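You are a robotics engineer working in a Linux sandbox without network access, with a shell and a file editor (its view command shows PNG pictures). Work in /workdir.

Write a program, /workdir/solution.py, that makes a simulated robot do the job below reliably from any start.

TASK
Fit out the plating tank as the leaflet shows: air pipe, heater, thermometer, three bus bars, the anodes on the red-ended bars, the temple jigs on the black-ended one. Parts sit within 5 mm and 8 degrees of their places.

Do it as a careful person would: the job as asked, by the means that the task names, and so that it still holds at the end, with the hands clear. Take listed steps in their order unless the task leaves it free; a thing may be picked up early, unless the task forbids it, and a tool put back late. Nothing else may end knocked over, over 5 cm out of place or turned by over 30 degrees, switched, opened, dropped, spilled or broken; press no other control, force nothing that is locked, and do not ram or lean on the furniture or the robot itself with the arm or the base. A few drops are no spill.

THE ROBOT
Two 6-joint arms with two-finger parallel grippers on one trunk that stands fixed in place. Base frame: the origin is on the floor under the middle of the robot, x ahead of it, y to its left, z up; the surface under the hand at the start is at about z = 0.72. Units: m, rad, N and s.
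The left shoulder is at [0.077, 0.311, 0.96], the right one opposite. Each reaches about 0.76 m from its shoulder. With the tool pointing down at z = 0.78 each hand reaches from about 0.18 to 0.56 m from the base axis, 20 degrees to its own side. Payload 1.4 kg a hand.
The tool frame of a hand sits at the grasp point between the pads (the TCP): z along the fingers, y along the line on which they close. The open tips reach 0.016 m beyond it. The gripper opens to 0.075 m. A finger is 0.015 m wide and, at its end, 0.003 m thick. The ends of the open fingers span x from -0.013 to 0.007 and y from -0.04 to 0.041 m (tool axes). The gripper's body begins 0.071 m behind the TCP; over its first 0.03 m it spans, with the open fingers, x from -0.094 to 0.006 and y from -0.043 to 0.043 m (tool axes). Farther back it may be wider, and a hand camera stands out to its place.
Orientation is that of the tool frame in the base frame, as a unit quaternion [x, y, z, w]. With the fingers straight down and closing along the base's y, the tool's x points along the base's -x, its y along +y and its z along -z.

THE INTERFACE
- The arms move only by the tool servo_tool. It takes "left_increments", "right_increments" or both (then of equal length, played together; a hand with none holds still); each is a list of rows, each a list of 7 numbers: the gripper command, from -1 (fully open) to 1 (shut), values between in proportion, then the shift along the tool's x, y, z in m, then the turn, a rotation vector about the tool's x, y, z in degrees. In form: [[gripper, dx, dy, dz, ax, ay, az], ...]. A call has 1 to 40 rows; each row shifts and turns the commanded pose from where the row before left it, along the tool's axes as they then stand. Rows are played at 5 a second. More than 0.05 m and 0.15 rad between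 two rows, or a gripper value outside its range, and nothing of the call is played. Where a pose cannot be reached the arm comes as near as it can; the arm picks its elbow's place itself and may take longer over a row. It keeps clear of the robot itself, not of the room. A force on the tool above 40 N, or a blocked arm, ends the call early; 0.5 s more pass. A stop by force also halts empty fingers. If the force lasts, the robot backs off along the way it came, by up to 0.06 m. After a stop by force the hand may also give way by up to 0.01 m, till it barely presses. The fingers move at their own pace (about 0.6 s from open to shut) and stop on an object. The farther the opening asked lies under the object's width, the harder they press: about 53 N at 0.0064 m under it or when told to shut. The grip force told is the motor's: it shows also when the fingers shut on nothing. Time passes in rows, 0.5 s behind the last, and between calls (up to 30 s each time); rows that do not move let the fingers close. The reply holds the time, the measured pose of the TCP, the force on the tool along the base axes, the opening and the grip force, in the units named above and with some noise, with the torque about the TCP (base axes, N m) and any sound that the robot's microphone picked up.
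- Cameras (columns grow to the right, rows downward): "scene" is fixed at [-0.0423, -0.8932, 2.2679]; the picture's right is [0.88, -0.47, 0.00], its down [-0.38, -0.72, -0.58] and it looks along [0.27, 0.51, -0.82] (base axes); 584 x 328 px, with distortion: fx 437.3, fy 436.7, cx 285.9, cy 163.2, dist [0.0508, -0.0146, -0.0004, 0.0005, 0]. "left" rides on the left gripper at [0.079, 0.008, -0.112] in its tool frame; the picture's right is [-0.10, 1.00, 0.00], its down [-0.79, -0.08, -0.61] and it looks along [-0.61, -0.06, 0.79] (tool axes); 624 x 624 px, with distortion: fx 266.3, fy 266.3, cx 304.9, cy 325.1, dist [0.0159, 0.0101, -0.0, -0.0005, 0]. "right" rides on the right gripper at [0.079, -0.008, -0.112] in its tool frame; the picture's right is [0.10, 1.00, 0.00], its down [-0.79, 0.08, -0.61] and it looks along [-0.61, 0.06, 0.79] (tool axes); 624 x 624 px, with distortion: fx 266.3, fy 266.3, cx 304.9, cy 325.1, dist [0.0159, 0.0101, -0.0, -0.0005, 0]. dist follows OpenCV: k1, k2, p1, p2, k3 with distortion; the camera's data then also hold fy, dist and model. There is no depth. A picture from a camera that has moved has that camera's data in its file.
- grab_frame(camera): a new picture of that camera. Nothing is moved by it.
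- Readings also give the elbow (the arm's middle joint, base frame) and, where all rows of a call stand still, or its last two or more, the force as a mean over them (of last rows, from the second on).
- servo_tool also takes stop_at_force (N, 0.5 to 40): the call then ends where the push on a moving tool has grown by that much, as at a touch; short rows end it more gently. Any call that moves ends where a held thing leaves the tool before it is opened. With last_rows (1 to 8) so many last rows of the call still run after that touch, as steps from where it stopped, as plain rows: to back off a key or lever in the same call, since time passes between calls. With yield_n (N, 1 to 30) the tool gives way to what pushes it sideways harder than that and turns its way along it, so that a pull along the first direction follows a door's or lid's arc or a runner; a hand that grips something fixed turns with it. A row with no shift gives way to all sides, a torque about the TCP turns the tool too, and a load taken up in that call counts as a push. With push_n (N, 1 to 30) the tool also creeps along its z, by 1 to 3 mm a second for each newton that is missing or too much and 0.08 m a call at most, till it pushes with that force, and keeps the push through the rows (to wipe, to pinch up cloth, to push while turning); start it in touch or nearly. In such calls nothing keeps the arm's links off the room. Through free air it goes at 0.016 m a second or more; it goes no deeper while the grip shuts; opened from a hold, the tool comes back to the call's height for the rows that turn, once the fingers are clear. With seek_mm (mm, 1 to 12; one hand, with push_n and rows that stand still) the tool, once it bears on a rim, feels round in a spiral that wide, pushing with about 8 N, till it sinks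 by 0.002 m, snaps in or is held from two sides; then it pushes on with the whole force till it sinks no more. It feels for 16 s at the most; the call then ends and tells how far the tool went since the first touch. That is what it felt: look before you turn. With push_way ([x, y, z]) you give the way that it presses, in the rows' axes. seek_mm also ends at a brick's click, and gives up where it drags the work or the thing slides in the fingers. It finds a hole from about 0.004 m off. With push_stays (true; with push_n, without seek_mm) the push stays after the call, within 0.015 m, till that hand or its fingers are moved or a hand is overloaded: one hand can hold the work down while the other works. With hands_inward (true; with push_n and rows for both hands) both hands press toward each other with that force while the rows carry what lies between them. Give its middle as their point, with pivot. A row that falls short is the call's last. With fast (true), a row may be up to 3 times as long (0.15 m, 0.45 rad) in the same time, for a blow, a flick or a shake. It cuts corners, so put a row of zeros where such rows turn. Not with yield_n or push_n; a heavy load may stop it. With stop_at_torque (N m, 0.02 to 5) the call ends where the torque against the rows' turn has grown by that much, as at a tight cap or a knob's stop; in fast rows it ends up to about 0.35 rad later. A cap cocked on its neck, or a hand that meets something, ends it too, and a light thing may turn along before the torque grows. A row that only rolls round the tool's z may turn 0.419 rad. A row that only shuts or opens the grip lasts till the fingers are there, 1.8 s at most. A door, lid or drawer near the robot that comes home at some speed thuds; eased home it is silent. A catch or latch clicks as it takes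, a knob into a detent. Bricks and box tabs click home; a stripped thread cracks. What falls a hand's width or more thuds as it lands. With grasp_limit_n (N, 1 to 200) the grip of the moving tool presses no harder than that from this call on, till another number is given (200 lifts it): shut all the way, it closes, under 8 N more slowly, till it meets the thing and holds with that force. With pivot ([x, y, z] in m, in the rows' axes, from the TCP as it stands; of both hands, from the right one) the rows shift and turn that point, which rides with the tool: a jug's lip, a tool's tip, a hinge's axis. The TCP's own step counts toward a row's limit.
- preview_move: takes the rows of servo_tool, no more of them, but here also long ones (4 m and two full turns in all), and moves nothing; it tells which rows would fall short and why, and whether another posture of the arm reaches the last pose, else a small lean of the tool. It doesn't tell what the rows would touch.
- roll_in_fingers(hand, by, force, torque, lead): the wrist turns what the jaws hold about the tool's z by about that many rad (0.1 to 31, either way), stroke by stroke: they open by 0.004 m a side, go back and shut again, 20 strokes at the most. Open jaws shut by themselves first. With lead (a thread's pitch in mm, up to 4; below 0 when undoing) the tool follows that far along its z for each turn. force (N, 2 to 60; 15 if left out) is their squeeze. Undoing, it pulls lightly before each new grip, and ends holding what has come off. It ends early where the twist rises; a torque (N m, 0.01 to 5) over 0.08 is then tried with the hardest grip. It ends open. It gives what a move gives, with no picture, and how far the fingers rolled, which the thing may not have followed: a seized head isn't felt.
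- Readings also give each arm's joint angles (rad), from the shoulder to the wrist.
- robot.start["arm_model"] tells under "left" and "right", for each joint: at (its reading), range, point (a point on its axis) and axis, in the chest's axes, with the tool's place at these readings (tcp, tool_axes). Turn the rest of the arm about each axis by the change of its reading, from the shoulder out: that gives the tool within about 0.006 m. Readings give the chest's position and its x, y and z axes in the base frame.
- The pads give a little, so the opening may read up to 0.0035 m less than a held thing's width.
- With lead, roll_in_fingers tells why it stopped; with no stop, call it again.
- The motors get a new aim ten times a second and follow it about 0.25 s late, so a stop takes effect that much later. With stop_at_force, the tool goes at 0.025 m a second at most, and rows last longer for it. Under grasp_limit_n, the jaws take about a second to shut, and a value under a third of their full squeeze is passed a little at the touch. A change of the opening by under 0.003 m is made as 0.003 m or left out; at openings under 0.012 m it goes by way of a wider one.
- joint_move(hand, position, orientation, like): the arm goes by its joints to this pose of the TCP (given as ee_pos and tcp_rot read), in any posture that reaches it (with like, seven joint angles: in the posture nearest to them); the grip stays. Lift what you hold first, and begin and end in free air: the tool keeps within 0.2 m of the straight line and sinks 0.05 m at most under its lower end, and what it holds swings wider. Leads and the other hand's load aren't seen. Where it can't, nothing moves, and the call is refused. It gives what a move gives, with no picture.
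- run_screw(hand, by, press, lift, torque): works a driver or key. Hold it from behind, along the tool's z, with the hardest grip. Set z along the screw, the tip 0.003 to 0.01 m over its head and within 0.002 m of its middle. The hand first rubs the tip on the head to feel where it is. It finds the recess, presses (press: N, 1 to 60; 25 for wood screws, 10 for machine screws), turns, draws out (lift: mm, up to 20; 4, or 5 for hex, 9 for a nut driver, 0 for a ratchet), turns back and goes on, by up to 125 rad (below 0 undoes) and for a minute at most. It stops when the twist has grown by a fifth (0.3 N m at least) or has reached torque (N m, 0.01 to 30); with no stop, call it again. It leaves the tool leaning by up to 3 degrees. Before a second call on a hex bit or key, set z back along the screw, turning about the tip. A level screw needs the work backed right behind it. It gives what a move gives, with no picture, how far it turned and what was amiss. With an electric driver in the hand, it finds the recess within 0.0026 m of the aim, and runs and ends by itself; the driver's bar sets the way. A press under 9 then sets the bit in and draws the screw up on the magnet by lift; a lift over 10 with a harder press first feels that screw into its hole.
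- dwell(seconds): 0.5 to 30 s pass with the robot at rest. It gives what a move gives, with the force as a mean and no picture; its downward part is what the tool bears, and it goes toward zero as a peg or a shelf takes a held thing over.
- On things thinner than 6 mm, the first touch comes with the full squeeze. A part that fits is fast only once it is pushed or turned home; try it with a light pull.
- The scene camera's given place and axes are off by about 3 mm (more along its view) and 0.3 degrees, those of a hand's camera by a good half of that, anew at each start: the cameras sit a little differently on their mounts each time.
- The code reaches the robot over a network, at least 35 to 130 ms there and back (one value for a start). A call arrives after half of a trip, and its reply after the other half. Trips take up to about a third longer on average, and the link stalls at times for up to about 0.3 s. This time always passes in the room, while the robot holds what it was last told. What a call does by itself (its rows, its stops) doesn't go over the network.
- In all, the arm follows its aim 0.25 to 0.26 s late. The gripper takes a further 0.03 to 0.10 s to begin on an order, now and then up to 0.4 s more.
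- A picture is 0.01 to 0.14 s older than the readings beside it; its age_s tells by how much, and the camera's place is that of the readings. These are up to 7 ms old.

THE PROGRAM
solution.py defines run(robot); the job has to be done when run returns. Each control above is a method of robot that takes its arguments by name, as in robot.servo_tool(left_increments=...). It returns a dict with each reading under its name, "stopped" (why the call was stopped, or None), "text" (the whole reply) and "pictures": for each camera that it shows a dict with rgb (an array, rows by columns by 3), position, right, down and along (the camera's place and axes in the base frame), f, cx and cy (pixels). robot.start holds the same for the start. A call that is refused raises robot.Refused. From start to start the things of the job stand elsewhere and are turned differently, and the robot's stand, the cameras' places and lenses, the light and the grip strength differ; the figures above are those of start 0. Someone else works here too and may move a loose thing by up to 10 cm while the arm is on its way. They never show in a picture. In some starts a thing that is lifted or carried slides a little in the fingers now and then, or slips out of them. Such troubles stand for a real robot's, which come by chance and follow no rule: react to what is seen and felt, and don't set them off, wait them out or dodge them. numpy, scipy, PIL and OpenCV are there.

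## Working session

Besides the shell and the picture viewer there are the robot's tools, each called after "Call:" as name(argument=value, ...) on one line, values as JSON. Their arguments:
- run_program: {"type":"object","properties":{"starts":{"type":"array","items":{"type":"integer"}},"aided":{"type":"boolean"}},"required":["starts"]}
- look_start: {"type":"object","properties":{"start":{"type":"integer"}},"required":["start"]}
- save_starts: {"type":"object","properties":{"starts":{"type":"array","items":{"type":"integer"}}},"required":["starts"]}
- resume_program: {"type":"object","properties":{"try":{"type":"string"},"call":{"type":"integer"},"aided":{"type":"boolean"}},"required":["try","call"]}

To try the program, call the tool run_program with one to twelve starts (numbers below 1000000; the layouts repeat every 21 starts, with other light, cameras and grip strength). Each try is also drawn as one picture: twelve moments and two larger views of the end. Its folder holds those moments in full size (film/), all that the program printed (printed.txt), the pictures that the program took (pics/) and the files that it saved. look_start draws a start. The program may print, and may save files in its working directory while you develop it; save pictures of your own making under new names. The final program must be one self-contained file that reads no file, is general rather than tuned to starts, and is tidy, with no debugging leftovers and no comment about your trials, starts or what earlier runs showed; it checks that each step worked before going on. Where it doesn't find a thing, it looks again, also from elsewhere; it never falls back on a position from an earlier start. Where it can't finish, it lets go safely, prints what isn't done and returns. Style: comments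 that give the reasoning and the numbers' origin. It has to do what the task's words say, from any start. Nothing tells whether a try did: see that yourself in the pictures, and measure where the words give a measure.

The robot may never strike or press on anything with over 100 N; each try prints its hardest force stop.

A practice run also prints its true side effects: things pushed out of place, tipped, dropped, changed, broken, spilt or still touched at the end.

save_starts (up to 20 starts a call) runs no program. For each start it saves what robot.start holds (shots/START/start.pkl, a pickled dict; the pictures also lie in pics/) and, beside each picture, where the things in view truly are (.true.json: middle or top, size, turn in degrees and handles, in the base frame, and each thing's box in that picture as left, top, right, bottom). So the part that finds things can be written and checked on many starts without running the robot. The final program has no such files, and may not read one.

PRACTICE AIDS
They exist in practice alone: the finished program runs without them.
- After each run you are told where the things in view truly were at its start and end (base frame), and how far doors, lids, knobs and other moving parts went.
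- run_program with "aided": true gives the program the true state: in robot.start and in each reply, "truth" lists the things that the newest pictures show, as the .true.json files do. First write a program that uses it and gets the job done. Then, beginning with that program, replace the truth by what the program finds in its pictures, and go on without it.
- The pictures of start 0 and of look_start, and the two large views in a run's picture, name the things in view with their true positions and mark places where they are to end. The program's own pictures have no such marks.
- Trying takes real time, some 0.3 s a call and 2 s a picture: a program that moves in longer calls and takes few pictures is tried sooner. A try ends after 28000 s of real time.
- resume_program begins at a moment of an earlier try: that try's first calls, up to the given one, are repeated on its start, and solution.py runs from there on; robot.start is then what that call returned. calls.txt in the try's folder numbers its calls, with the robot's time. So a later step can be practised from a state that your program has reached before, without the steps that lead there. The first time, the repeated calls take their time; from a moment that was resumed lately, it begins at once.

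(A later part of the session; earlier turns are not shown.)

Call:
run_program(starts=[51,52,53,54,56,57,58,59,60,61,62,63], aided=true)

```text
start 51: the program ran to its end; ended at 1555 s after 1376 calls; force stops 0; side effects: none; picture: runs/026_start51/film.png
truly, at the start (base frame, m): plating tank middle [0.569, -0.057, 0.779], turned -79.0 degrees; air pipe middle [0.456, -0.43, 0.797], turned -76.0 degrees; rod heater middle [0.364, 0.26, 0.799], turned -69.0 degrees; stem thermometer middle [0.381, 0.213, 0.795], turned -69.0 degrees; red-ended bus bar middle [0.374, -0.038, 0.74], turned -87.0 degrees; black-ended bus bar middle [0.344, -0.04, 0.74], turned -87.0 degrees; red-ended bus bar middle [0.404, -0.037, 0.74], turned -87.0 degrees; nickel anode middle [0.499, 0.264, 0.805], turned -74.0 degrees; nickel anode middle [0.519, 0.192, 0.805], turned -74.0 degrees; nickel anode middle [0.566, 0.283, 0.805], turned -74.0 degrees; nickel anode middle [0.586, 0.212, 0.805], turned -74.0 degrees; temple jig middle [0.574, -0.317, 0.805], turned -88.0 degrees; temple jig middle [0.644, -0.314, 0.805], turned -88.0 degrees; bar rest middle [0.374, -0.038, 0.729], turned -87.0 degrees; heater holder middle [0.372, 0.237, 0.772], turned -69.0 degrees; jig stand middle [0.609, -0.316, 0.78], turned -88.0 degrees
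truly, at the end (base frame, m): plating tank middle [0.569, -0.057, 0.779], turned -79.0 degrees; air pipe middle [0.565, -0.041, 0.805], turned -78.0 degrees; rod heater middle [0.573, 0.056, 0.813], turned -79.0 degrees; stem thermometer middle [0.616, -0.161, 0.809], turned -84.0 degrees; red-ended bus bar middle [0.522, -0.066, 0.838], turned -78.0 degrees; black-ended bus bar middle [0.569, -0.058, 0.838], turned -79.0 degrees; red-ended bus bar middle [0.616, -0.048, 0.838], turned -79.0 degrees; nickel anode middle [0.606, 0.003, 0.813], turned -79.0 degrees; nickel anode middle [0.626, -0.097, 0.813], turned -79.0 degrees; nickel anode middle [0.512, -0.018, 0.813], turned -78.0 degrees; nickel anode middle [0.532, -0.115, 0.813], turned -78.0 degrees; temple jig middle [0.58, -0.116, 0.813], turned -79.0 degrees; temple jig middle [0.556, 0.002, 0.813], turned -79.0 degrees; heater holder middle [0.372, 0.237, 0.772], turned -69.0 degrees; anode stand middle [0.542, 0.238, 0.78], turned -74.0 degrees; jig stand middle [0.609, -0.316, 0.78], turned -88.0 degrees
The tank is fitted out.
worst 1.8 mm; moved plati 0/0, heate 0/0, jig s 0/0; calls 1376

start 52: the program ran to its end; ended at 1457 s after 1316 calls; force stops 0; side effects: none; picture: runs/026_start52/film.png
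truly, at the start (base frame, m): plating tank middle [0.567, -0.101, 0.779], turned -95.0 degrees; air pipe middle [0.387, -0.423, 0.797], turned -92.0 degrees; rod heater middle [0.407, 0.191, 0.799], turned -86.0 degrees; stem thermometer middle [0.41, 0.142, 0.795], turned -86.0 degrees; red-ended bus bar middle [0.363, -0.074, 0.74], turned -92.0 degrees; black-ended bus bar middle [0.333, -0.073, 0.74], turned -92.0 degrees; red-ended bus bar middle [0.393, -0.075, 0.74], turned -92.0 degrees; nickel anode middle [0.494, 0.223, 0.805], turned -88.0 degrees; nickel anode middle [0.497, 0.149, 0.805], turned -88.0 degrees; nickel anode middle [0.564, 0.226, 0.805], turned -88.0 degrees; nickel anode middle [0.567, 0.152, 0.805], turned -88.0 degrees; temple jig middle [0.532, -0.386, 0.805], turned -72.0 degrees; temple jig middle [0.598, -0.365, 0.805], turned -72.0 degrees; bar rest middle [0.363, -0.074, 0.729], turned -92.0 degrees; heater holder middle [0.408, 0.166, 0.772], turned -86.0 degrees; jig stand middle [0.565, -0.376, 0.78], turned -72.0 degrees
truly, at the end (base frame, m): plating tank middle [0.567, -0.101, 0.779], turned -95.0 degrees; air pipe middle [0.567, -0.084, 0.805], turned -95.0 degrees; rod heater middle [0.603, 0.006, 0.813], turned -95.0 degrees; stem thermometer middle [0.583, -0.214, 0.809], turned -95.0 degrees; red-ended bus bar middle [0.519, -0.097, 0.838], turned -95.0 degrees; black-ended bus bar middle [0.567, -0.099, 0.838], turned -95.0 degrees; red-ended bus bar middle [0.615, -0.104, 0.838], turned -95.0 degrees; nickel anode middle [0.619, -0.055, 0.813], turned -95.0 degrees; nickel anode middle [0.61, -0.154, 0.813], turned -95.0 degrees; nickel anode middle [0.523, -0.048, 0.813], turned -95.0 degrees; nickel anode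 middle [0.515, -0.147, 0.813], turned -95.0 degrees; temple jig middle [0.561, -0.16, 0.813], turned -95.0 degrees; temple jig middle [0.572, -0.039, 0.813], turned -95.0 degrees; heater holder middle [0.408, 0.166, 0.772], turned -86.0 degrees; jig stand middle [0.565, -0.376, 0.78], turned -72.0 degrees; anode stand middle [0.529, 0.188, 0.78], turned -87.0 degrees
The tank is fitted out.
worst 2.2 mm; moved plati 0/0, heate 0/0, jig s 0/0; calls 1316

start 53: the program ran to its end; ended at 1517 s after 1323 calls; force stops 0; side effects: none; picture: runs/026_start53/film.png
truly, at the start (base frame, m): plating tank middle [0.566, -0.08, 0.779], turned -87.0 degrees; air pipe middle [0.405, -0.338, 0.797], turned -114.0 degrees; rod heater middle [0.359, 0.208, 0.799], turned -89.0 degrees; stem thermometer middle [0.36, 0.158, 0.795], turned -89.0 degrees; red-ended bus bar middle [0.397, -0.052, 0.74], turned -82.0 degrees; black-ended bus bar middle [0.367, -0.056, 0.74], turned -82.0 degrees; red-ended bus bar middle [0.427, -0.048, 0.74], turned -82.0 degrees; nickel anode middle [0.502, 0.277, 0.805], turned -101.0 degrees; nickel anode middle [0.489, 0.204, 0.805], turned -101.0 degrees; nickel anode middle [0.571, 0.264, 0.805], turned -101.0 degrees; nickel anode middle [0.558, 0.191, 0.805], turned -101.0 degrees; temple jig middle [0.561, -0.359, 0.805], turned -77.0 degrees; temple jig middle [0.629, -0.343, 0.805], turned -77.0 degrees; bar rest middle [0.397, -0.052, 0.729], turned -82.0 degrees; heater holder middle [0.36, 0.183, 0.772], turned -89.0 degrees; anode stand middle [0.53, 0.234, 0.78], turned -101.0 degrees
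truly, at the end (base frame, m): plating tank middle [0.566, -0.08, 0.779], turned -87.0 degrees; air pipe middle [0.564, -0.065, 0.805], turned -87.0 degrees; rod heater middle [0.587, 0.032, 0.813], turned -86.0 degrees; stem thermometer middle [0.597, -0.19, 0.809], turned -88.0 degrees; red-ended bus bar middle [0.518, -0.082, 0.838], turned -88.0 degrees; black-ended bus bar middle [0.566, -0.079, 0.838], turned -87.0 degrees; red-ended bus bar middle [0.614, -0.077, 0.838], turned -87.0 degrees; nickel anode middle [0.612, -0.028, 0.813], turned -87.0 degrees; nickel anode middle [0.616, -0.128, 0.813], turned -87.0 degrees; nickel anode middle [0.515, -0.033, 0.813], turned -88.0 degrees; nickel anode middle [0.52, -0.132, 0.813], turned -88.0 degrees; temple jig middle [0.568, -0.14, 0.813], turned -87.0 degrees; temple jig middle [0.563, -0.019, 0.813], turned -88.0 degrees; heater holder middle [0.36, 0.183, 0.772], turned -89.0 degrees; anode stand middle [0.53, 0.234, 0.78], turned -101.0 degrees; jig stand middle [0.595, -0.351, 0.78], turned -77.0 degrees
The tank is fitted out.
worst 1.8 mm; moved plati 0/0, heate 0/0, anode 0/0; calls 1323

start 54: the program ran to its end; ended at 1338 s after 1219 calls; force stops 0; side effects: none; picture: runs/026_start54/film.png
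truly, at the start (base frame, m): plating tank middle [0.553, -0.079, 0.779], turned -89.0 degrees; air pipe middle [0.4, -0.391, 0.797], turned -87.0 degrees; rod heater middle [0.413, 0.228, 0.799], turned -83.0 degrees; stem thermometer middle [0.42, 0.178, 0.795], turned -83.0 degrees; red-ended bus bar middle [0.392, -0.061, 0.74], turned -84.0 degrees; black-ended bus bar middle [0.362, -0.064, 0.74], turned -84.0 degrees; red-ended bus bar middle [0.421, -0.058, 0.74], turned -84.0 degrees; nickel anode middle [0.549, 0.24, 0.805], turned -110.0 degrees; nickel anode middle [0.524, 0.171, 0.805], turned -110.0 degrees; nickel anode middle [0.615, 0.216, 0.805], turned -110.0 degrees; temple jig middle [0.496, -0.344, 0.805], turned -98.0 degrees; temple jig middle [0.565, -0.354, 0.805], turned -98.0 degrees; bar rest middle [0.392, -0.061, 0.729], turned -84.0 degrees; heater holder middle [0.416, 0.203, 0.772], turned -83.0 degrees; jig stand middle [0.531, -0.349, 0.78], turned -98.0 degrees
truly, at the end (base frame, m): plating tank middle [0.553, -0.079, 0.779], turned -89.0 degrees; air pipe middle [0.552, -0.065, 0.805], turned -89.0 degrees; rod heater middle [0.578, 0.032, 0.813], turned -89.0 degrees; stem thermometer middle [0.581, -0.19, 0.809], turned -90.0 degrees; red-ended bus bar middle [0.505, -0.079, 0.838], turned -89.0 degrees; black-ended bus bar middle [0.553, -0.078, 0.838], turned -89.0 degrees; red-ended bus bar middle [0.601, -0.078, 0.838], turned -89.0 degrees; nickel anode middle [0.6, -0.03, 0.813], turned -89.0 degrees; nickel anode middle [0.602, -0.127, 0.813], turned -89.0 degrees; nickel anode middle [0.504, -0.03, 0.813], turned -89.0 degrees; nickel anode middle [0.506, -0.13, 0.813], turned -89.0 degrees; temple jig middle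 [0.553, -0.139, 0.813], turned -88.0 degrees; temple jig middle [0.551, -0.018, 0.813], turned -89.0 degrees; heater holder middle [0.416, 0.202, 0.772], turned -83.0 degrees; jig stand middle [0.531, -0.349, 0.78], turned -98.0 degrees; anode stand middle [0.569, 0.193, 0.78], turned -110.0 degrees
The tank is fitted out.
worst 1.8 mm; moved plati 0/0, heate 1/0, jig s 0/0; calls 1219

start 56: the program ran to its end; ended at 1453 s after 1305 calls; force stops 0; side effects: none; picture: runs/026_start56/film.png
truly, at the start (base frame, m): plating tank middle [0.544, -0.105, 0.779], turned -90.0 degrees; air pipe middle [0.419, -0.367, 0.797], turned -87.0 degrees; rod heater middle [0.401, 0.24, 0.799], turned -66.0 degrees; stem thermometer middle [0.421, 0.194, 0.795], turned -66.0 degrees; red-ended bus bar middle [0.377, -0.082, 0.74], turned -88.0 degrees; black-ended bus bar middle [0.347, -0.083, 0.74], turned -88.0 degrees; red-ended bus bar middle [0.407, -0.081, 0.74], turned -88.0 degrees; nickel anode middle [0.525, 0.214, 0.805], turned -100.0 degrees; nickel anode middle [0.513, 0.141, 0.805], turned -100.0 degrees; nickel anode middle [0.594, 0.202, 0.805], turned -100.0 degrees; nickel anode middle [0.582, 0.129, 0.805], turned -100.0 degrees; temple jig middle [0.506, -0.376, 0.805], turned -86.0 degrees; temple jig middle [0.575, -0.37, 0.805], turned -86.0 degrees; bar rest middle [0.377, -0.082, 0.729], turned -88.0 degrees; heater holder middle [0.411, 0.217, 0.772], turned -66.0 degrees; jig stand middle [0.541, -0.373, 0.78], turned -86.0 degrees
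truly, at the end (base frame, m): plating tank middle [0.544, -0.105, 0.779], turned -90.0 degrees; air pipe middle [0.542, -0.089, 0.805], turned -89.0 degrees; rod heater middle [0.569, 0.006, 0.813], turned -89.0 degrees; stem thermometer middle [0.571, -0.217, 0.809], turned -91.0 degrees; red-ended bus bar middle [0.495, -0.105, 0.838], turned -90.0 degrees; black-ended bus bar middle [0.544, -0.103, 0.838], turned -90.0 degrees; red-ended bus bar middle [0.592, -0.104, 0.838], turned -90.0 degrees; nickel anode middle [0.592, -0.054, 0.813], turned -90.0 degrees; nickel anode middle [0.592, -0.154, 0.813], turned -90.0 degrees; nickel anode middle [0.495, -0.056, 0.813], turned -90.0 degrees; nickel anode middle [0.495, -0.154, 0.813], turned -90.0 degrees; temple jig middle [0.544, -0.164, 0.813], turned -90.0 degrees; temple jig middle [0.543, -0.044, 0.813], turned -90.0 degrees; heater holder middle [0.411, 0.217, 0.772], turned -66.0 degrees; jig stand middle [0.541, -0.373, 0.78], turned -86.0 degrees; anode stand middle [0.553, 0.172, 0.78], turned -100.0 degrees
The tank is fitted out.
worst 2.1 mm; moved plati 0/0, heate 0/0, jig s 0/0; calls 1305

start 57: the program ran to its end; ended at 1284 s after 1150 calls; force stops 0; side effects: none; picture: runs/026_start57/film.png
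truly, at the start (base frame, m): plating tank middle [0.551, -0.09, 0.779], turned -99.0 degrees; air pipe middle [0.382, -0.385, 0.797], turned -82.0 degrees; rod heater middle [0.429, 0.209, 0.799], turned -93.0 degrees; stem thermometer middle [0.426, 0.159, 0.795], turned -93.0 degrees; red-ended bus bar middle [0.378, -0.064, 0.74], turned -93.0 degrees; black-ended bus bar middle [0.348, -0.062, 0.74], turned -93.0 degrees; red-ended bus bar middle [0.408, -0.066, 0.74], turned -93.0 degrees; nickel anode middle [0.529, 0.211, 0.805], turned -69.0 degrees; nickel anode middle [0.555, 0.141, 0.805], turned -69.0 degrees; nickel anode middle [0.595, 0.235, 0.805], turned -69.0 degrees; nickel anode middle [0.621, 0.166, 0.805], turned -69.0 degrees; temple jig middle [0.491, -0.346, 0.805], turned -82.0 degrees; temple jig middle [0.561, -0.337, 0.805], turned -82.0 degrees; bar rest middle [0.378, -0.064, 0.729], turned -93.0 degrees; jig stand middle [0.526, -0.341, 0.78], turned -82.0 degrees; heater holder middle [0.427, 0.184, 0.772], turned -93.0 degrees
truly, at the end (base frame, m): plating tank middle [0.551, -0.09, 0.779], turned -99.0 degrees; air pipe middle [0.552, -0.074, 0.805], turned -100.0 degrees; rod heater middle [0.596, 0.014, 0.813], turned -99.0 degrees; stem thermometer middle [0.558, -0.204, 0.809], turned -101.0 degrees; red-ended bus bar middle [0.505, -0.082, 0.838], turned -99.0 degrees; black-ended bus bar middle [0.552, -0.089, 0.838], turned -100.0 degrees; red-ended bus bar middle [0.599, -0.097, 0.838], turned -99.0 degrees; nickel anode middle [0.607, -0.048, 0.813], turned -99.0 degrees; nickel anode middle [0.591, -0.146, 0.813], turned -99.0 degrees; nickel anode middle [0.513, -0.033, 0.813], turned -99.0 degrees; nickel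 anode middle [0.496, -0.132, 0.813], turned -99.0 degrees; temple jig middle [0.541, -0.149, 0.813], turned -99.0 degrees; temple jig middle [0.561, -0.029, 0.813], turned -100.0 degrees; jig stand middle [0.526, -0.341, 0.78], turned -82.0 degrees; heater holder middle [0.427, 0.184, 0.772], turned -93.0 degrees; anode stand middle [0.574, 0.188, 0.78], turned -69.0 degrees
The tank is fitted out.
worst 1.8 mm; moved plati 0/0, jig s 0/0, heate 0/0; calls 1150

start 58: the program ran to its end; ended at 474 s after 336 calls; force stops 0; side effects: none; picture: runs/026_start58/film.png
truly, at the start (base frame, m): plating tank middle [0.541, -0.099, 0.779], turned -88.0 degrees; air pipe middle [0.354, -0.392, 0.797], turned -86.0 degrees; rod heater middle [0.373, 0.219, 0.799], turned -68.0 degrees; stem thermometer middle [0.391, 0.172, 0.795], turned -68.0 degrees; red-ended bus bar middle [0.362, -0.09, 0.74], turned -88.0 degrees; black-ended bus bar middle [0.332, -0.091, 0.74], turned -88.0 degrees; red-ended bus bar middle [0.392, -0.089, 0.74], turned -88.0 degrees; nickel anode middle [0.496, 0.24, 0.805], turned -98.0 degrees; nickel anode middle [0.486, 0.167, 0.805], turned -98.0 degrees; nickel anode middle [0.566, 0.231, 0.805], turned -98.0 degrees; nickel anode middle [0.555, 0.157, 0.805], turned -98.0 degrees; temple jig middle [0.473, -0.376, 0.805], turned -92.0 degrees; temple jig middle [0.543, -0.378, 0.805], turned -92.0 degrees; bar rest middle [0.362, -0.09, 0.729], turned -88.0 degrees; jig stand middle [0.508, -0.377, 0.78], turned -92.0 degrees; heater holder middle [0.382, 0.196, 0.772], turned -68.0 degrees
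truly, at the end (base frame, m): plating tank middle [0.541, -0.099, 0.779], turned -88.0 degrees; air pipe middle [0.538, -0.084, 0.805], turned -88.0 degrees; rod heater middle [0.562, 0.013, 0.813], turned -89.0 degrees; stem thermometer middle [0.391, 0.171, 0.795], turned -77.0 degrees; red-ended bus bar middle [0.362, -0.09, 0.74], turned -88.0 degrees; black-ended bus bar middle [0.332, -0.091, 0.74], turned -88.0 degrees; red-ended bus bar middle [0.392, -0.089, 0.74], turned -88.0 degrees; nickel anode middle [0.496, 0.24, 0.805], turned -98.0 degrees; nickel anode middle [0.486, 0.167, 0.805], turned -98.0 degrees; nickel anode middle [0.566, 0.231, 0.805], turned -98.0 degrees; nickel anode middle [0.555, 0.157, 0.805], turned -98.0 degrees; temple jig middle [0.473, -0.376, 0.805], turned -92.0 degrees; temple jig middle [0.543, -0.378, 0.805], turned -92.0 degrees; jig stand middle [0.508, -0.377, 0.78], turned -92.0 degrees; heater holder middle [0.382, 0.195, 0.772], turned -68.0 degrees; anode stand middle [0.526, 0.199, 0.78], turned -98.0 degrees
Giving up: the thermometer is not to be seen.
Not done: thermometer, far red bar, black bar, near red bar, far right anode, far left anode, near right anode, near left anode, right jig, left jig.
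worst 420.7 mm; moved plati 0/0, jig s 0/0, heate 1/0; calls 336

start 59: the program ran to its end; ended at 1475 s after 1315 calls; force stops 0; side effects: none; picture: runs/026_start59/film.png
truly, at the start (base frame, m): plating tank middle [0.559, -0.074, 0.779], turned -88.0 degrees; air pipe middle [0.405, -0.389, 0.797], turned -81.0 degrees; rod heater middle [0.383, 0.244, 0.799], turned -83.0 degrees; stem thermometer middle [0.389, 0.194, 0.795], turned -83.0 degrees; red-ended bus bar middle [0.38, -0.09, 0.74], turned -84.0 degrees; black-ended bus bar middle [0.35, -0.093, 0.74], turned -84.0 degrees; red-ended bus bar middle [0.41, -0.087, 0.74], turned -84.0 degrees; nickel anode middle [0.52, 0.232, 0.805], turned -104.0 degrees; nickel anode middle [0.502, 0.161, 0.805], turned -104.0 degrees; nickel anode middle [0.588, 0.216, 0.805], turned -104.0 degrees; nickel anode middle [0.57, 0.144, 0.805], turned -104.0 degrees; temple jig middle [0.514, -0.365, 0.805], turned -73.0 degrees; temple jig middle [0.581, -0.344, 0.805], turned -73.0 degrees; bar rest middle [0.38, -0.09, 0.729], turned -84.0 degrees; heater holder middle [0.386, 0.219, 0.772], turned -83.0 degrees; jig stand middle [0.548, -0.354, 0.78], turned -73.0 degrees
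truly, at the end (base frame, m): plating tank middle [0.56, -0.074, 0.779], turned -88.0 degrees; air pipe middle [0.559, -0.059, 0.805], turned -88.0 degrees; rod heater middle [0.582, 0.037, 0.813], turned -89.0 degrees; stem thermometer middle [0.589, -0.184, 0.809], turned -89.0 degrees; red-ended bus bar middle [0.511, -0.077, 0.838], turned -88.0 degrees; black-ended bus bar middle [0.56, -0.074, 0.838], turned -88.0 degrees; red-ended bus bar middle [0.608, -0.072, 0.838], turned -88.0 degrees; nickel anode middle [0.606, -0.022, 0.813], turned -88.0 degrees; nickel anode middle [0.61, -0.121, 0.813], turned -88.0 degrees; nickel anode middle [0.509, -0.028, 0.813], turned -88.0 degrees; nickel anode middle [0.513, -0.126, 0.813], turned -88.0 degrees; temple jig middle [0.562, -0.135, 0.813], turned -88.0 degrees; temple jig middle [0.557, -0.014, 0.813], turned -88.0 degrees; heater holder middle [0.386, 0.219, 0.772], turned -83.0 degrees; jig stand middle [0.548, -0.354, 0.78], turned -73.0 degrees; anode stand middle [0.544, 0.188, 0.78], turned -104.0 degrees
The tank is fitted out.
worst 2.4 mm; moved plati 1/0, heate 0/0, jig s 0/0; calls 1315

start 60: the program ran to its end; ended at 1416 s after 1314 calls; force stops 0; side effects: none; picture: runs/026_start60/film.png
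truly, at the start (base frame, m): plating tank middle [0.572, -0.093, 0.779], turned -88.0 degrees; air pipe middle [0.397, -0.337, 0.797], turned -82.0 degrees; rod heater middle [0.37, 0.254, 0.799], turned -59.0 degrees; stem thermometer middle [0.395, 0.211, 0.795], turned -59.0 degrees; red-ended bus bar middle [0.4, -0.044, 0.74], turned -94.0 degrees; black-ended bus bar middle [0.37, -0.042, 0.74], turned -94.0 degrees; red-ended bus bar middle [0.43, -0.046, 0.74], turned -94.0 degrees; nickel anode middle [0.553, 0.274, 0.805], turned -115.0 degrees; nickel anode middle [0.521, 0.207, 0.805], turned -115.0 degrees; nickel anode middle [0.616, 0.245, 0.805], turned -115.0 degrees; nickel anode middle [0.585, 0.178, 0.805], turned -115.0 degrees; temple jig middle [0.498, -0.366, 0.805], turned -101.0 degrees; temple jig middle [0.566, -0.379, 0.805], turned -101.0 degrees; bar rest middle [0.4, -0.044, 0.729], turned -94.0 degrees; heater holder middle [0.383, 0.233, 0.772], turned -59.0 degrees; jig stand middle [0.532, -0.373, 0.78], turned -101.0 degrees
truly, at the end (base frame, m): plating tank middle [0.572, -0.093, 0.779], turned -88.0 degrees; air pipe middle [0.571, -0.079, 0.805], turned -88.0 degrees; rod heater middle [0.595, 0.018, 0.813], turned -88.0 degrees; stem thermometer middle [0.601, -0.203, 0.809], turned -88.0 degrees; red-ended bus bar middle [0.524, -0.094, 0.838], turned -88.0 degrees; black-ended bus bar middle [0.573, -0.093, 0.838], turned -88.0 degrees; red-ended bus bar middle [0.621, -0.091, 0.838], turned -88.0 degrees; nickel anode middle [0.619, -0.042, 0.813], turned -88.0 degrees; nickel anode middle [0.622, -0.142, 0.813], turned -88.0 degrees; nickel anode middle [0.522, -0.046, 0.813], turned -88.0 degrees; nickel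 anode middle [0.526, -0.144, 0.813], turned -88.0 degrees; temple jig middle [0.574, -0.153, 0.813], turned -88.0 degrees; temple jig middle [0.57, -0.031, 0.813], turned -88.0 degrees; heater holder middle [0.382, 0.233, 0.772], turned -59.0 degrees; jig stand middle [0.532, -0.373, 0.78], turned -101.0 degrees; anode stand middle [0.569, 0.226, 0.78], turned -115.0 degrees
The tank is fitted out.
worst 2.0 mm; moved plati 0/0, heate 1/0, jig s 0/0; calls 1314

start 61: the program ran to its end; ended at 1498 s after 1311 calls; force stops 0; side effects: none; picture: runs/026_start61/film.png
truly, at the start (base frame, m): plating tank middle [0.59, -0.093, 0.779], turned -92.0 degrees; air pipe middle [0.396, -0.305, 0.797], turned -93.0 degrees; rod heater middle [0.377, 0.252, 0.799], turned -109.0 degrees; stem thermometer middle [0.361, 0.205, 0.795], turned -109.0 degrees; red-ended bus bar middle [0.364, -0.027, 0.74], turned -91.0 degrees; black-ended bus bar middle [0.334, -0.026, 0.74], turned -91.0 degrees; red-ended bus bar middle [0.394, -0.027, 0.74], turned -91.0 degrees; nickel anode middle [0.502, 0.211, 0.805], turned -83.0 degrees; nickel anode middle [0.511, 0.138, 0.805], turned -83.0 degrees; nickel anode middle [0.572, 0.22, 0.805], turned -83.0 degrees; nickel anode middle [0.581, 0.147, 0.805], turned -83.0 degrees; temple jig middle [0.53, -0.359, 0.805], turned -66.0 degrees; temple jig middle [0.594, -0.33, 0.805], turned -66.0 degrees; heater holder middle [0.369, 0.229, 0.772], turned -109.0 degrees; bar rest middle [0.364, -0.027, 0.729], turned -91.0 degrees; jig stand middle [0.563, -0.344, 0.78], turned -66.0 degrees
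truly, at the end (base frame, m): plating tank middle [0.59, -0.093, 0.779], turned -92.0 degrees; air pipe middle [0.59, -0.078, 0.805], turned -92.0 degrees; rod heater middle [0.62, 0.016, 0.813], turned -91.0 degrees; stem thermometer middle [0.61, -0.204, 0.809], turned -91.0 degrees; red-ended bus bar middle [0.542, -0.091, 0.838], turned -92.0 degrees; black-ended bus bar middle [0.59, -0.092, 0.838], turned -92.0 degrees; red-ended bus bar middle [0.638, -0.092, 0.838], turned -92.0 degrees; nickel anode middle [0.64, -0.043, 0.813], turned -92.0 degrees; nickel anode middle [0.636, -0.143, 0.813], turned -92.0 degrees; nickel anode middle [0.543, -0.042, 0.813], turned -92.0 degrees; nickel anode middle [0.539, -0.14, 0.813], turned -92.0 degrees; temple jig middle [0.587, -0.152, 0.813], turned -92.0 degrees; temple jig middle [0.592, -0.031, 0.813], turned -93.0 degrees; heater holder middle [0.369, 0.228, 0.772], turned -109.0 degrees; jig stand middle [0.563, -0.344, 0.78], turned -66.0 degrees; anode stand middle [0.541, 0.179, 0.78], turned -83.0 degrees
The tank is fitted out.
worst 3.0 mm; moved plati 0/0, heate 1/0, jig s 0/0; calls 1311

start 62: the program ran to its end; ended at 1541 s after 1326 calls; force stops 0; side effects: none; picture: runs/026_start62/film.png
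truly, at the start (base frame, m): plating tank middle [0.58, -0.07, 0.779], turned -83.0 degrees; air pipe middle [0.386, -0.354, 0.797], turned -86.0 degrees; rod heater middle [0.364, 0.23, 0.799], turned -81.0 degrees; stem thermometer middle [0.372, 0.181, 0.795], turned -81.0 degrees; red-ended bus bar middle [0.398, -0.048, 0.74], turned -95.0 degrees; black-ended bus bar middle [0.369, -0.045, 0.74], turned -95.0 degrees; red-ended bus bar middle [0.428, -0.05, 0.74], turned -95.0 degrees; nickel anode middle [0.522, 0.216, 0.805], turned -74.0 degrees; nickel anode middle [0.543, 0.145, 0.805], turned -74.0 degrees; nickel anode middle [0.589, 0.236, 0.805], turned -74.0 degrees; nickel anode middle [0.61, 0.165, 0.805], turned -74.0 degrees; temple jig middle [0.501, -0.362, 0.805], turned -83.0 degrees; temple jig middle [0.57, -0.353, 0.805], turned -83.0 degrees; bar rest middle [0.398, -0.048, 0.729], turned -95.0 degrees; heater holder middle [0.368, 0.205, 0.772], turned -81.0 degrees; jig stand middle [0.536, -0.358, 0.78], turned -83.0 degrees
truly, at the end (base frame, m): plating tank middle [0.58, -0.07, 0.779], turned -83.0 degrees; air pipe middle [0.577, -0.054, 0.805], turned -83.0 degrees; rod heater middle [0.592, 0.043, 0.813], turned -83.0 degrees; stem thermometer middle [0.619, -0.177, 0.809], turned -84.0 degrees; red-ended bus bar middle [0.531, -0.075, 0.838], turned -83.0 degrees; black-ended bus bar middle [0.58, -0.07, 0.838], turned -83.0 degrees; red-ended bus bar middle [0.627, -0.064, 0.838], turned -83.0 degrees; nickel anode middle [0.621, -0.016, 0.813], turned -83.0 degrees; nickel anode middle [0.634, -0.114, 0.813], turned -83.0 degrees; nickel anode middle [0.525, -0.027, 0.813], turned -83.0 degrees; nickel anode middle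 [0.537, -0.125, 0.813], turned -83.0 degrees; temple jig middle [0.587, -0.13, 0.813], turned -83.0 degrees; temple jig middle [0.572, -0.01, 0.813], turned -83.0 degrees; heater holder middle [0.368, 0.205, 0.772], turned -81.0 degrees; jig stand middle [0.536, -0.358, 0.78], turned -83.0 degrees; anode stand middle [0.565, 0.191, 0.78], turned -73.0 degrees
The tank is fitted out.
worst 2.1 mm; moved plati 0/0, heate 0/0, jig s 0/0; calls 1326

start 63: the program ran to its end; ended at 1451 s after 1234 calls; force stops 0; side effects: none; picture: runs/026_start63/film.png
truly, at the start (base frame, m): plating tank middle [0.54, -0.045, 0.779], turned -92.0 degrees; air pipe middle [0.418, -0.337, 0.797], turned -85.0 degrees; rod heater middle [0.391, 0.276, 0.799], turned -73.0 degrees; stem thermometer middle [0.406, 0.228, 0.795], turned -73.0 degrees; red-ended bus bar middle [0.362, -0.046, 0.74], turned -88.0 degrees; black-ended bus bar middle [0.332, -0.047, 0.74], turned -88.0 degrees; red-ended bus bar middle [0.392, -0.045, 0.74], turned -88.0 degrees; nickel anode middle [0.501, 0.244, 0.805], turned -89.0 degrees; nickel anode middle [0.502, 0.17, 0.805], turned -89.0 degrees; nickel anode middle [0.571, 0.245, 0.805], turned -89.0 degrees; nickel anode middle [0.572, 0.171, 0.805], turned -89.0 degrees; temple jig middle [0.54, -0.376, 0.805], turned -62.0 degrees; temple jig middle [0.602, -0.343, 0.805], turned -62.0 degrees; bar rest middle [0.362, -0.046, 0.729], turned -88.0 degrees; heater holder middle [0.399, 0.252, 0.772], turned -73.0 degrees; jig stand middle [0.571, -0.359, 0.78], turned -62.0 degrees
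truly, at the end (base frame, m): plating tank middle [0.54, -0.045, 0.779], turned -92.0 degrees; air pipe middle [0.54, -0.029, 0.805], turned -93.0 degrees; rod heater middle [0.571, 0.065, 0.813], turned -92.0 degrees; stem thermometer middle [0.562, -0.158, 0.809], turned -92.0 degrees; red-ended bus bar middle [0.492, -0.042, 0.838], turned -92.0 degrees; black-ended bus bar middle [0.54, -0.044, 0.838], turned -92.0 degrees; red-ended bus bar middle [0.589, -0.047, 0.838], turned -92.0 degrees; nickel anode middle [0.59, 0.003, 0.813], turned -92.0 degrees; nickel anode middle [0.587, -0.097, 0.813], turned -92.0 degrees; nickel anode middle [0.494, 0.007, 0.813], turned -92.0 degrees; nickel anode middle [0.49, -0.092, 0.813], turned -92.0 degrees; temple jig middle [0.538, -0.104, 0.813], turned -92.0 degrees; temple jig middle [0.542, 0.015, 0.813], turned -92.0 degrees; jig stand middle [0.571, -0.359, 0.78], turned -62.0 degrees; anode stand middle [0.536, 0.208, 0.78], turned -89.0 degrees
The tank is fitted out.
worst 2.1 mm; moved plati 0/0, heate 0/0, jig s 0/0; calls 1234
```

```bash
cd /workdir && ls runs | tail -30 && for r in runs/026_*; do echo == $r; grep -E "SAY|FELL|GONE" $r/trace.txt | grep -v "is in\|placed" | head -20; done
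```

```text
022_start28
022_start29
022_start31
022_start34
022_start42
022_start45
023_start23
023_start46
023_start49
023_start55
024_start43
024_start66
024_start70
024_start76
025_start44
025_start47
025_start48
025_start50
026_start51
026_start52
026_start53
026_start54
026_start56
026_start57
026_start58
026_start59
026_start60
026_start61
026_start62
026_start63
== runs/026_start51
251 SAY Trying again: the thermometer is held up on its way in.
864 SAY Trying again: the anode has slid in the fingers.
949 SAY Trying again: the anode has slid in the fingers.
1170 SAY Trying again: the jig has been moved.
1375 SAY The tank is fitted out.
1376 SAY worst 1.8 mm; moved plati 0/0, heate 0/0, jig s 0/0; calls 1376
== runs/026_start52
1315 SAY The tank is fitted out.
1316 SAY worst 2.2 mm; moved plati 0/0, heate 0/0, jig s 0/0; calls 1316
== runs/026_start53
1322 SAY The tank is fitted out.
1323 SAY worst 1.8 mm; moved plati 0/0, heate 0/0, anode 0/0; calls 1323
== runs/026_start54
1218 SAY The tank is fitted out.
1219 SAY worst 1.8 mm; moved plati 0/0, heate 1/0, jig s 0/0; calls 1219
== runs/026_start56
1304 SAY The tank is fitted out.
1305 SAY worst 2.1 mm; moved plati 0/0, heate 0/0, jig s 0/0; calls 1305
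== runs/026_start57
1149 SAY The tank is fitted out.
1150 SAY worst 1.8 mm; moved plati 0/0, jig s 0/0, heate 0/0; calls 1150
== runs/026_start58
221 SAY Trying again: the thermometer has slid in the fingers.
308 SAY Trying again: the thermometer has fallen out of the hand.
334 SAY Giving up: the thermometer is not to be seen.
335 SAY Not done: thermometer, far red bar, black bar, near red bar, far right anode, far left anode, near right anode, near left anode, right jig, left jig.
336 SAY worst 420.7 mm; moved plati 0/0, jig s 0/0, heate 1/0; calls 336
== runs/026_start59
1314 SAY The tank is fitted out.
1315 SAY worst 2.4 mm; moved plati 1/0, heate 0/0, jig s 0/0; calls 1315
== runs/026_start60
1313 SAY The tank is fitted out.
1314 SAY worst 2.0 mm; moved plati 0/0, heate 1/0, jig s 0/0; calls 1314
== runs/026_start61
1310 SAY The tank is fitted out.
1311 SAY worst 3.0 mm; moved plati 0/0, heate 1/0, jig s 0/0; calls 1311
== runs/026_start62
1325 SAY The tank is fitted out.
1326 SAY worst 2.1 mm; moved plati 0/0, heate 0/0, jig s 0/0; calls 1326
== runs/026_start63
1233 SAY The tank is fitted out.
1234 SAY worst 2.1 mm; moved plati 0/0, heate 0/0, jig s 0/0; calls 1234
```

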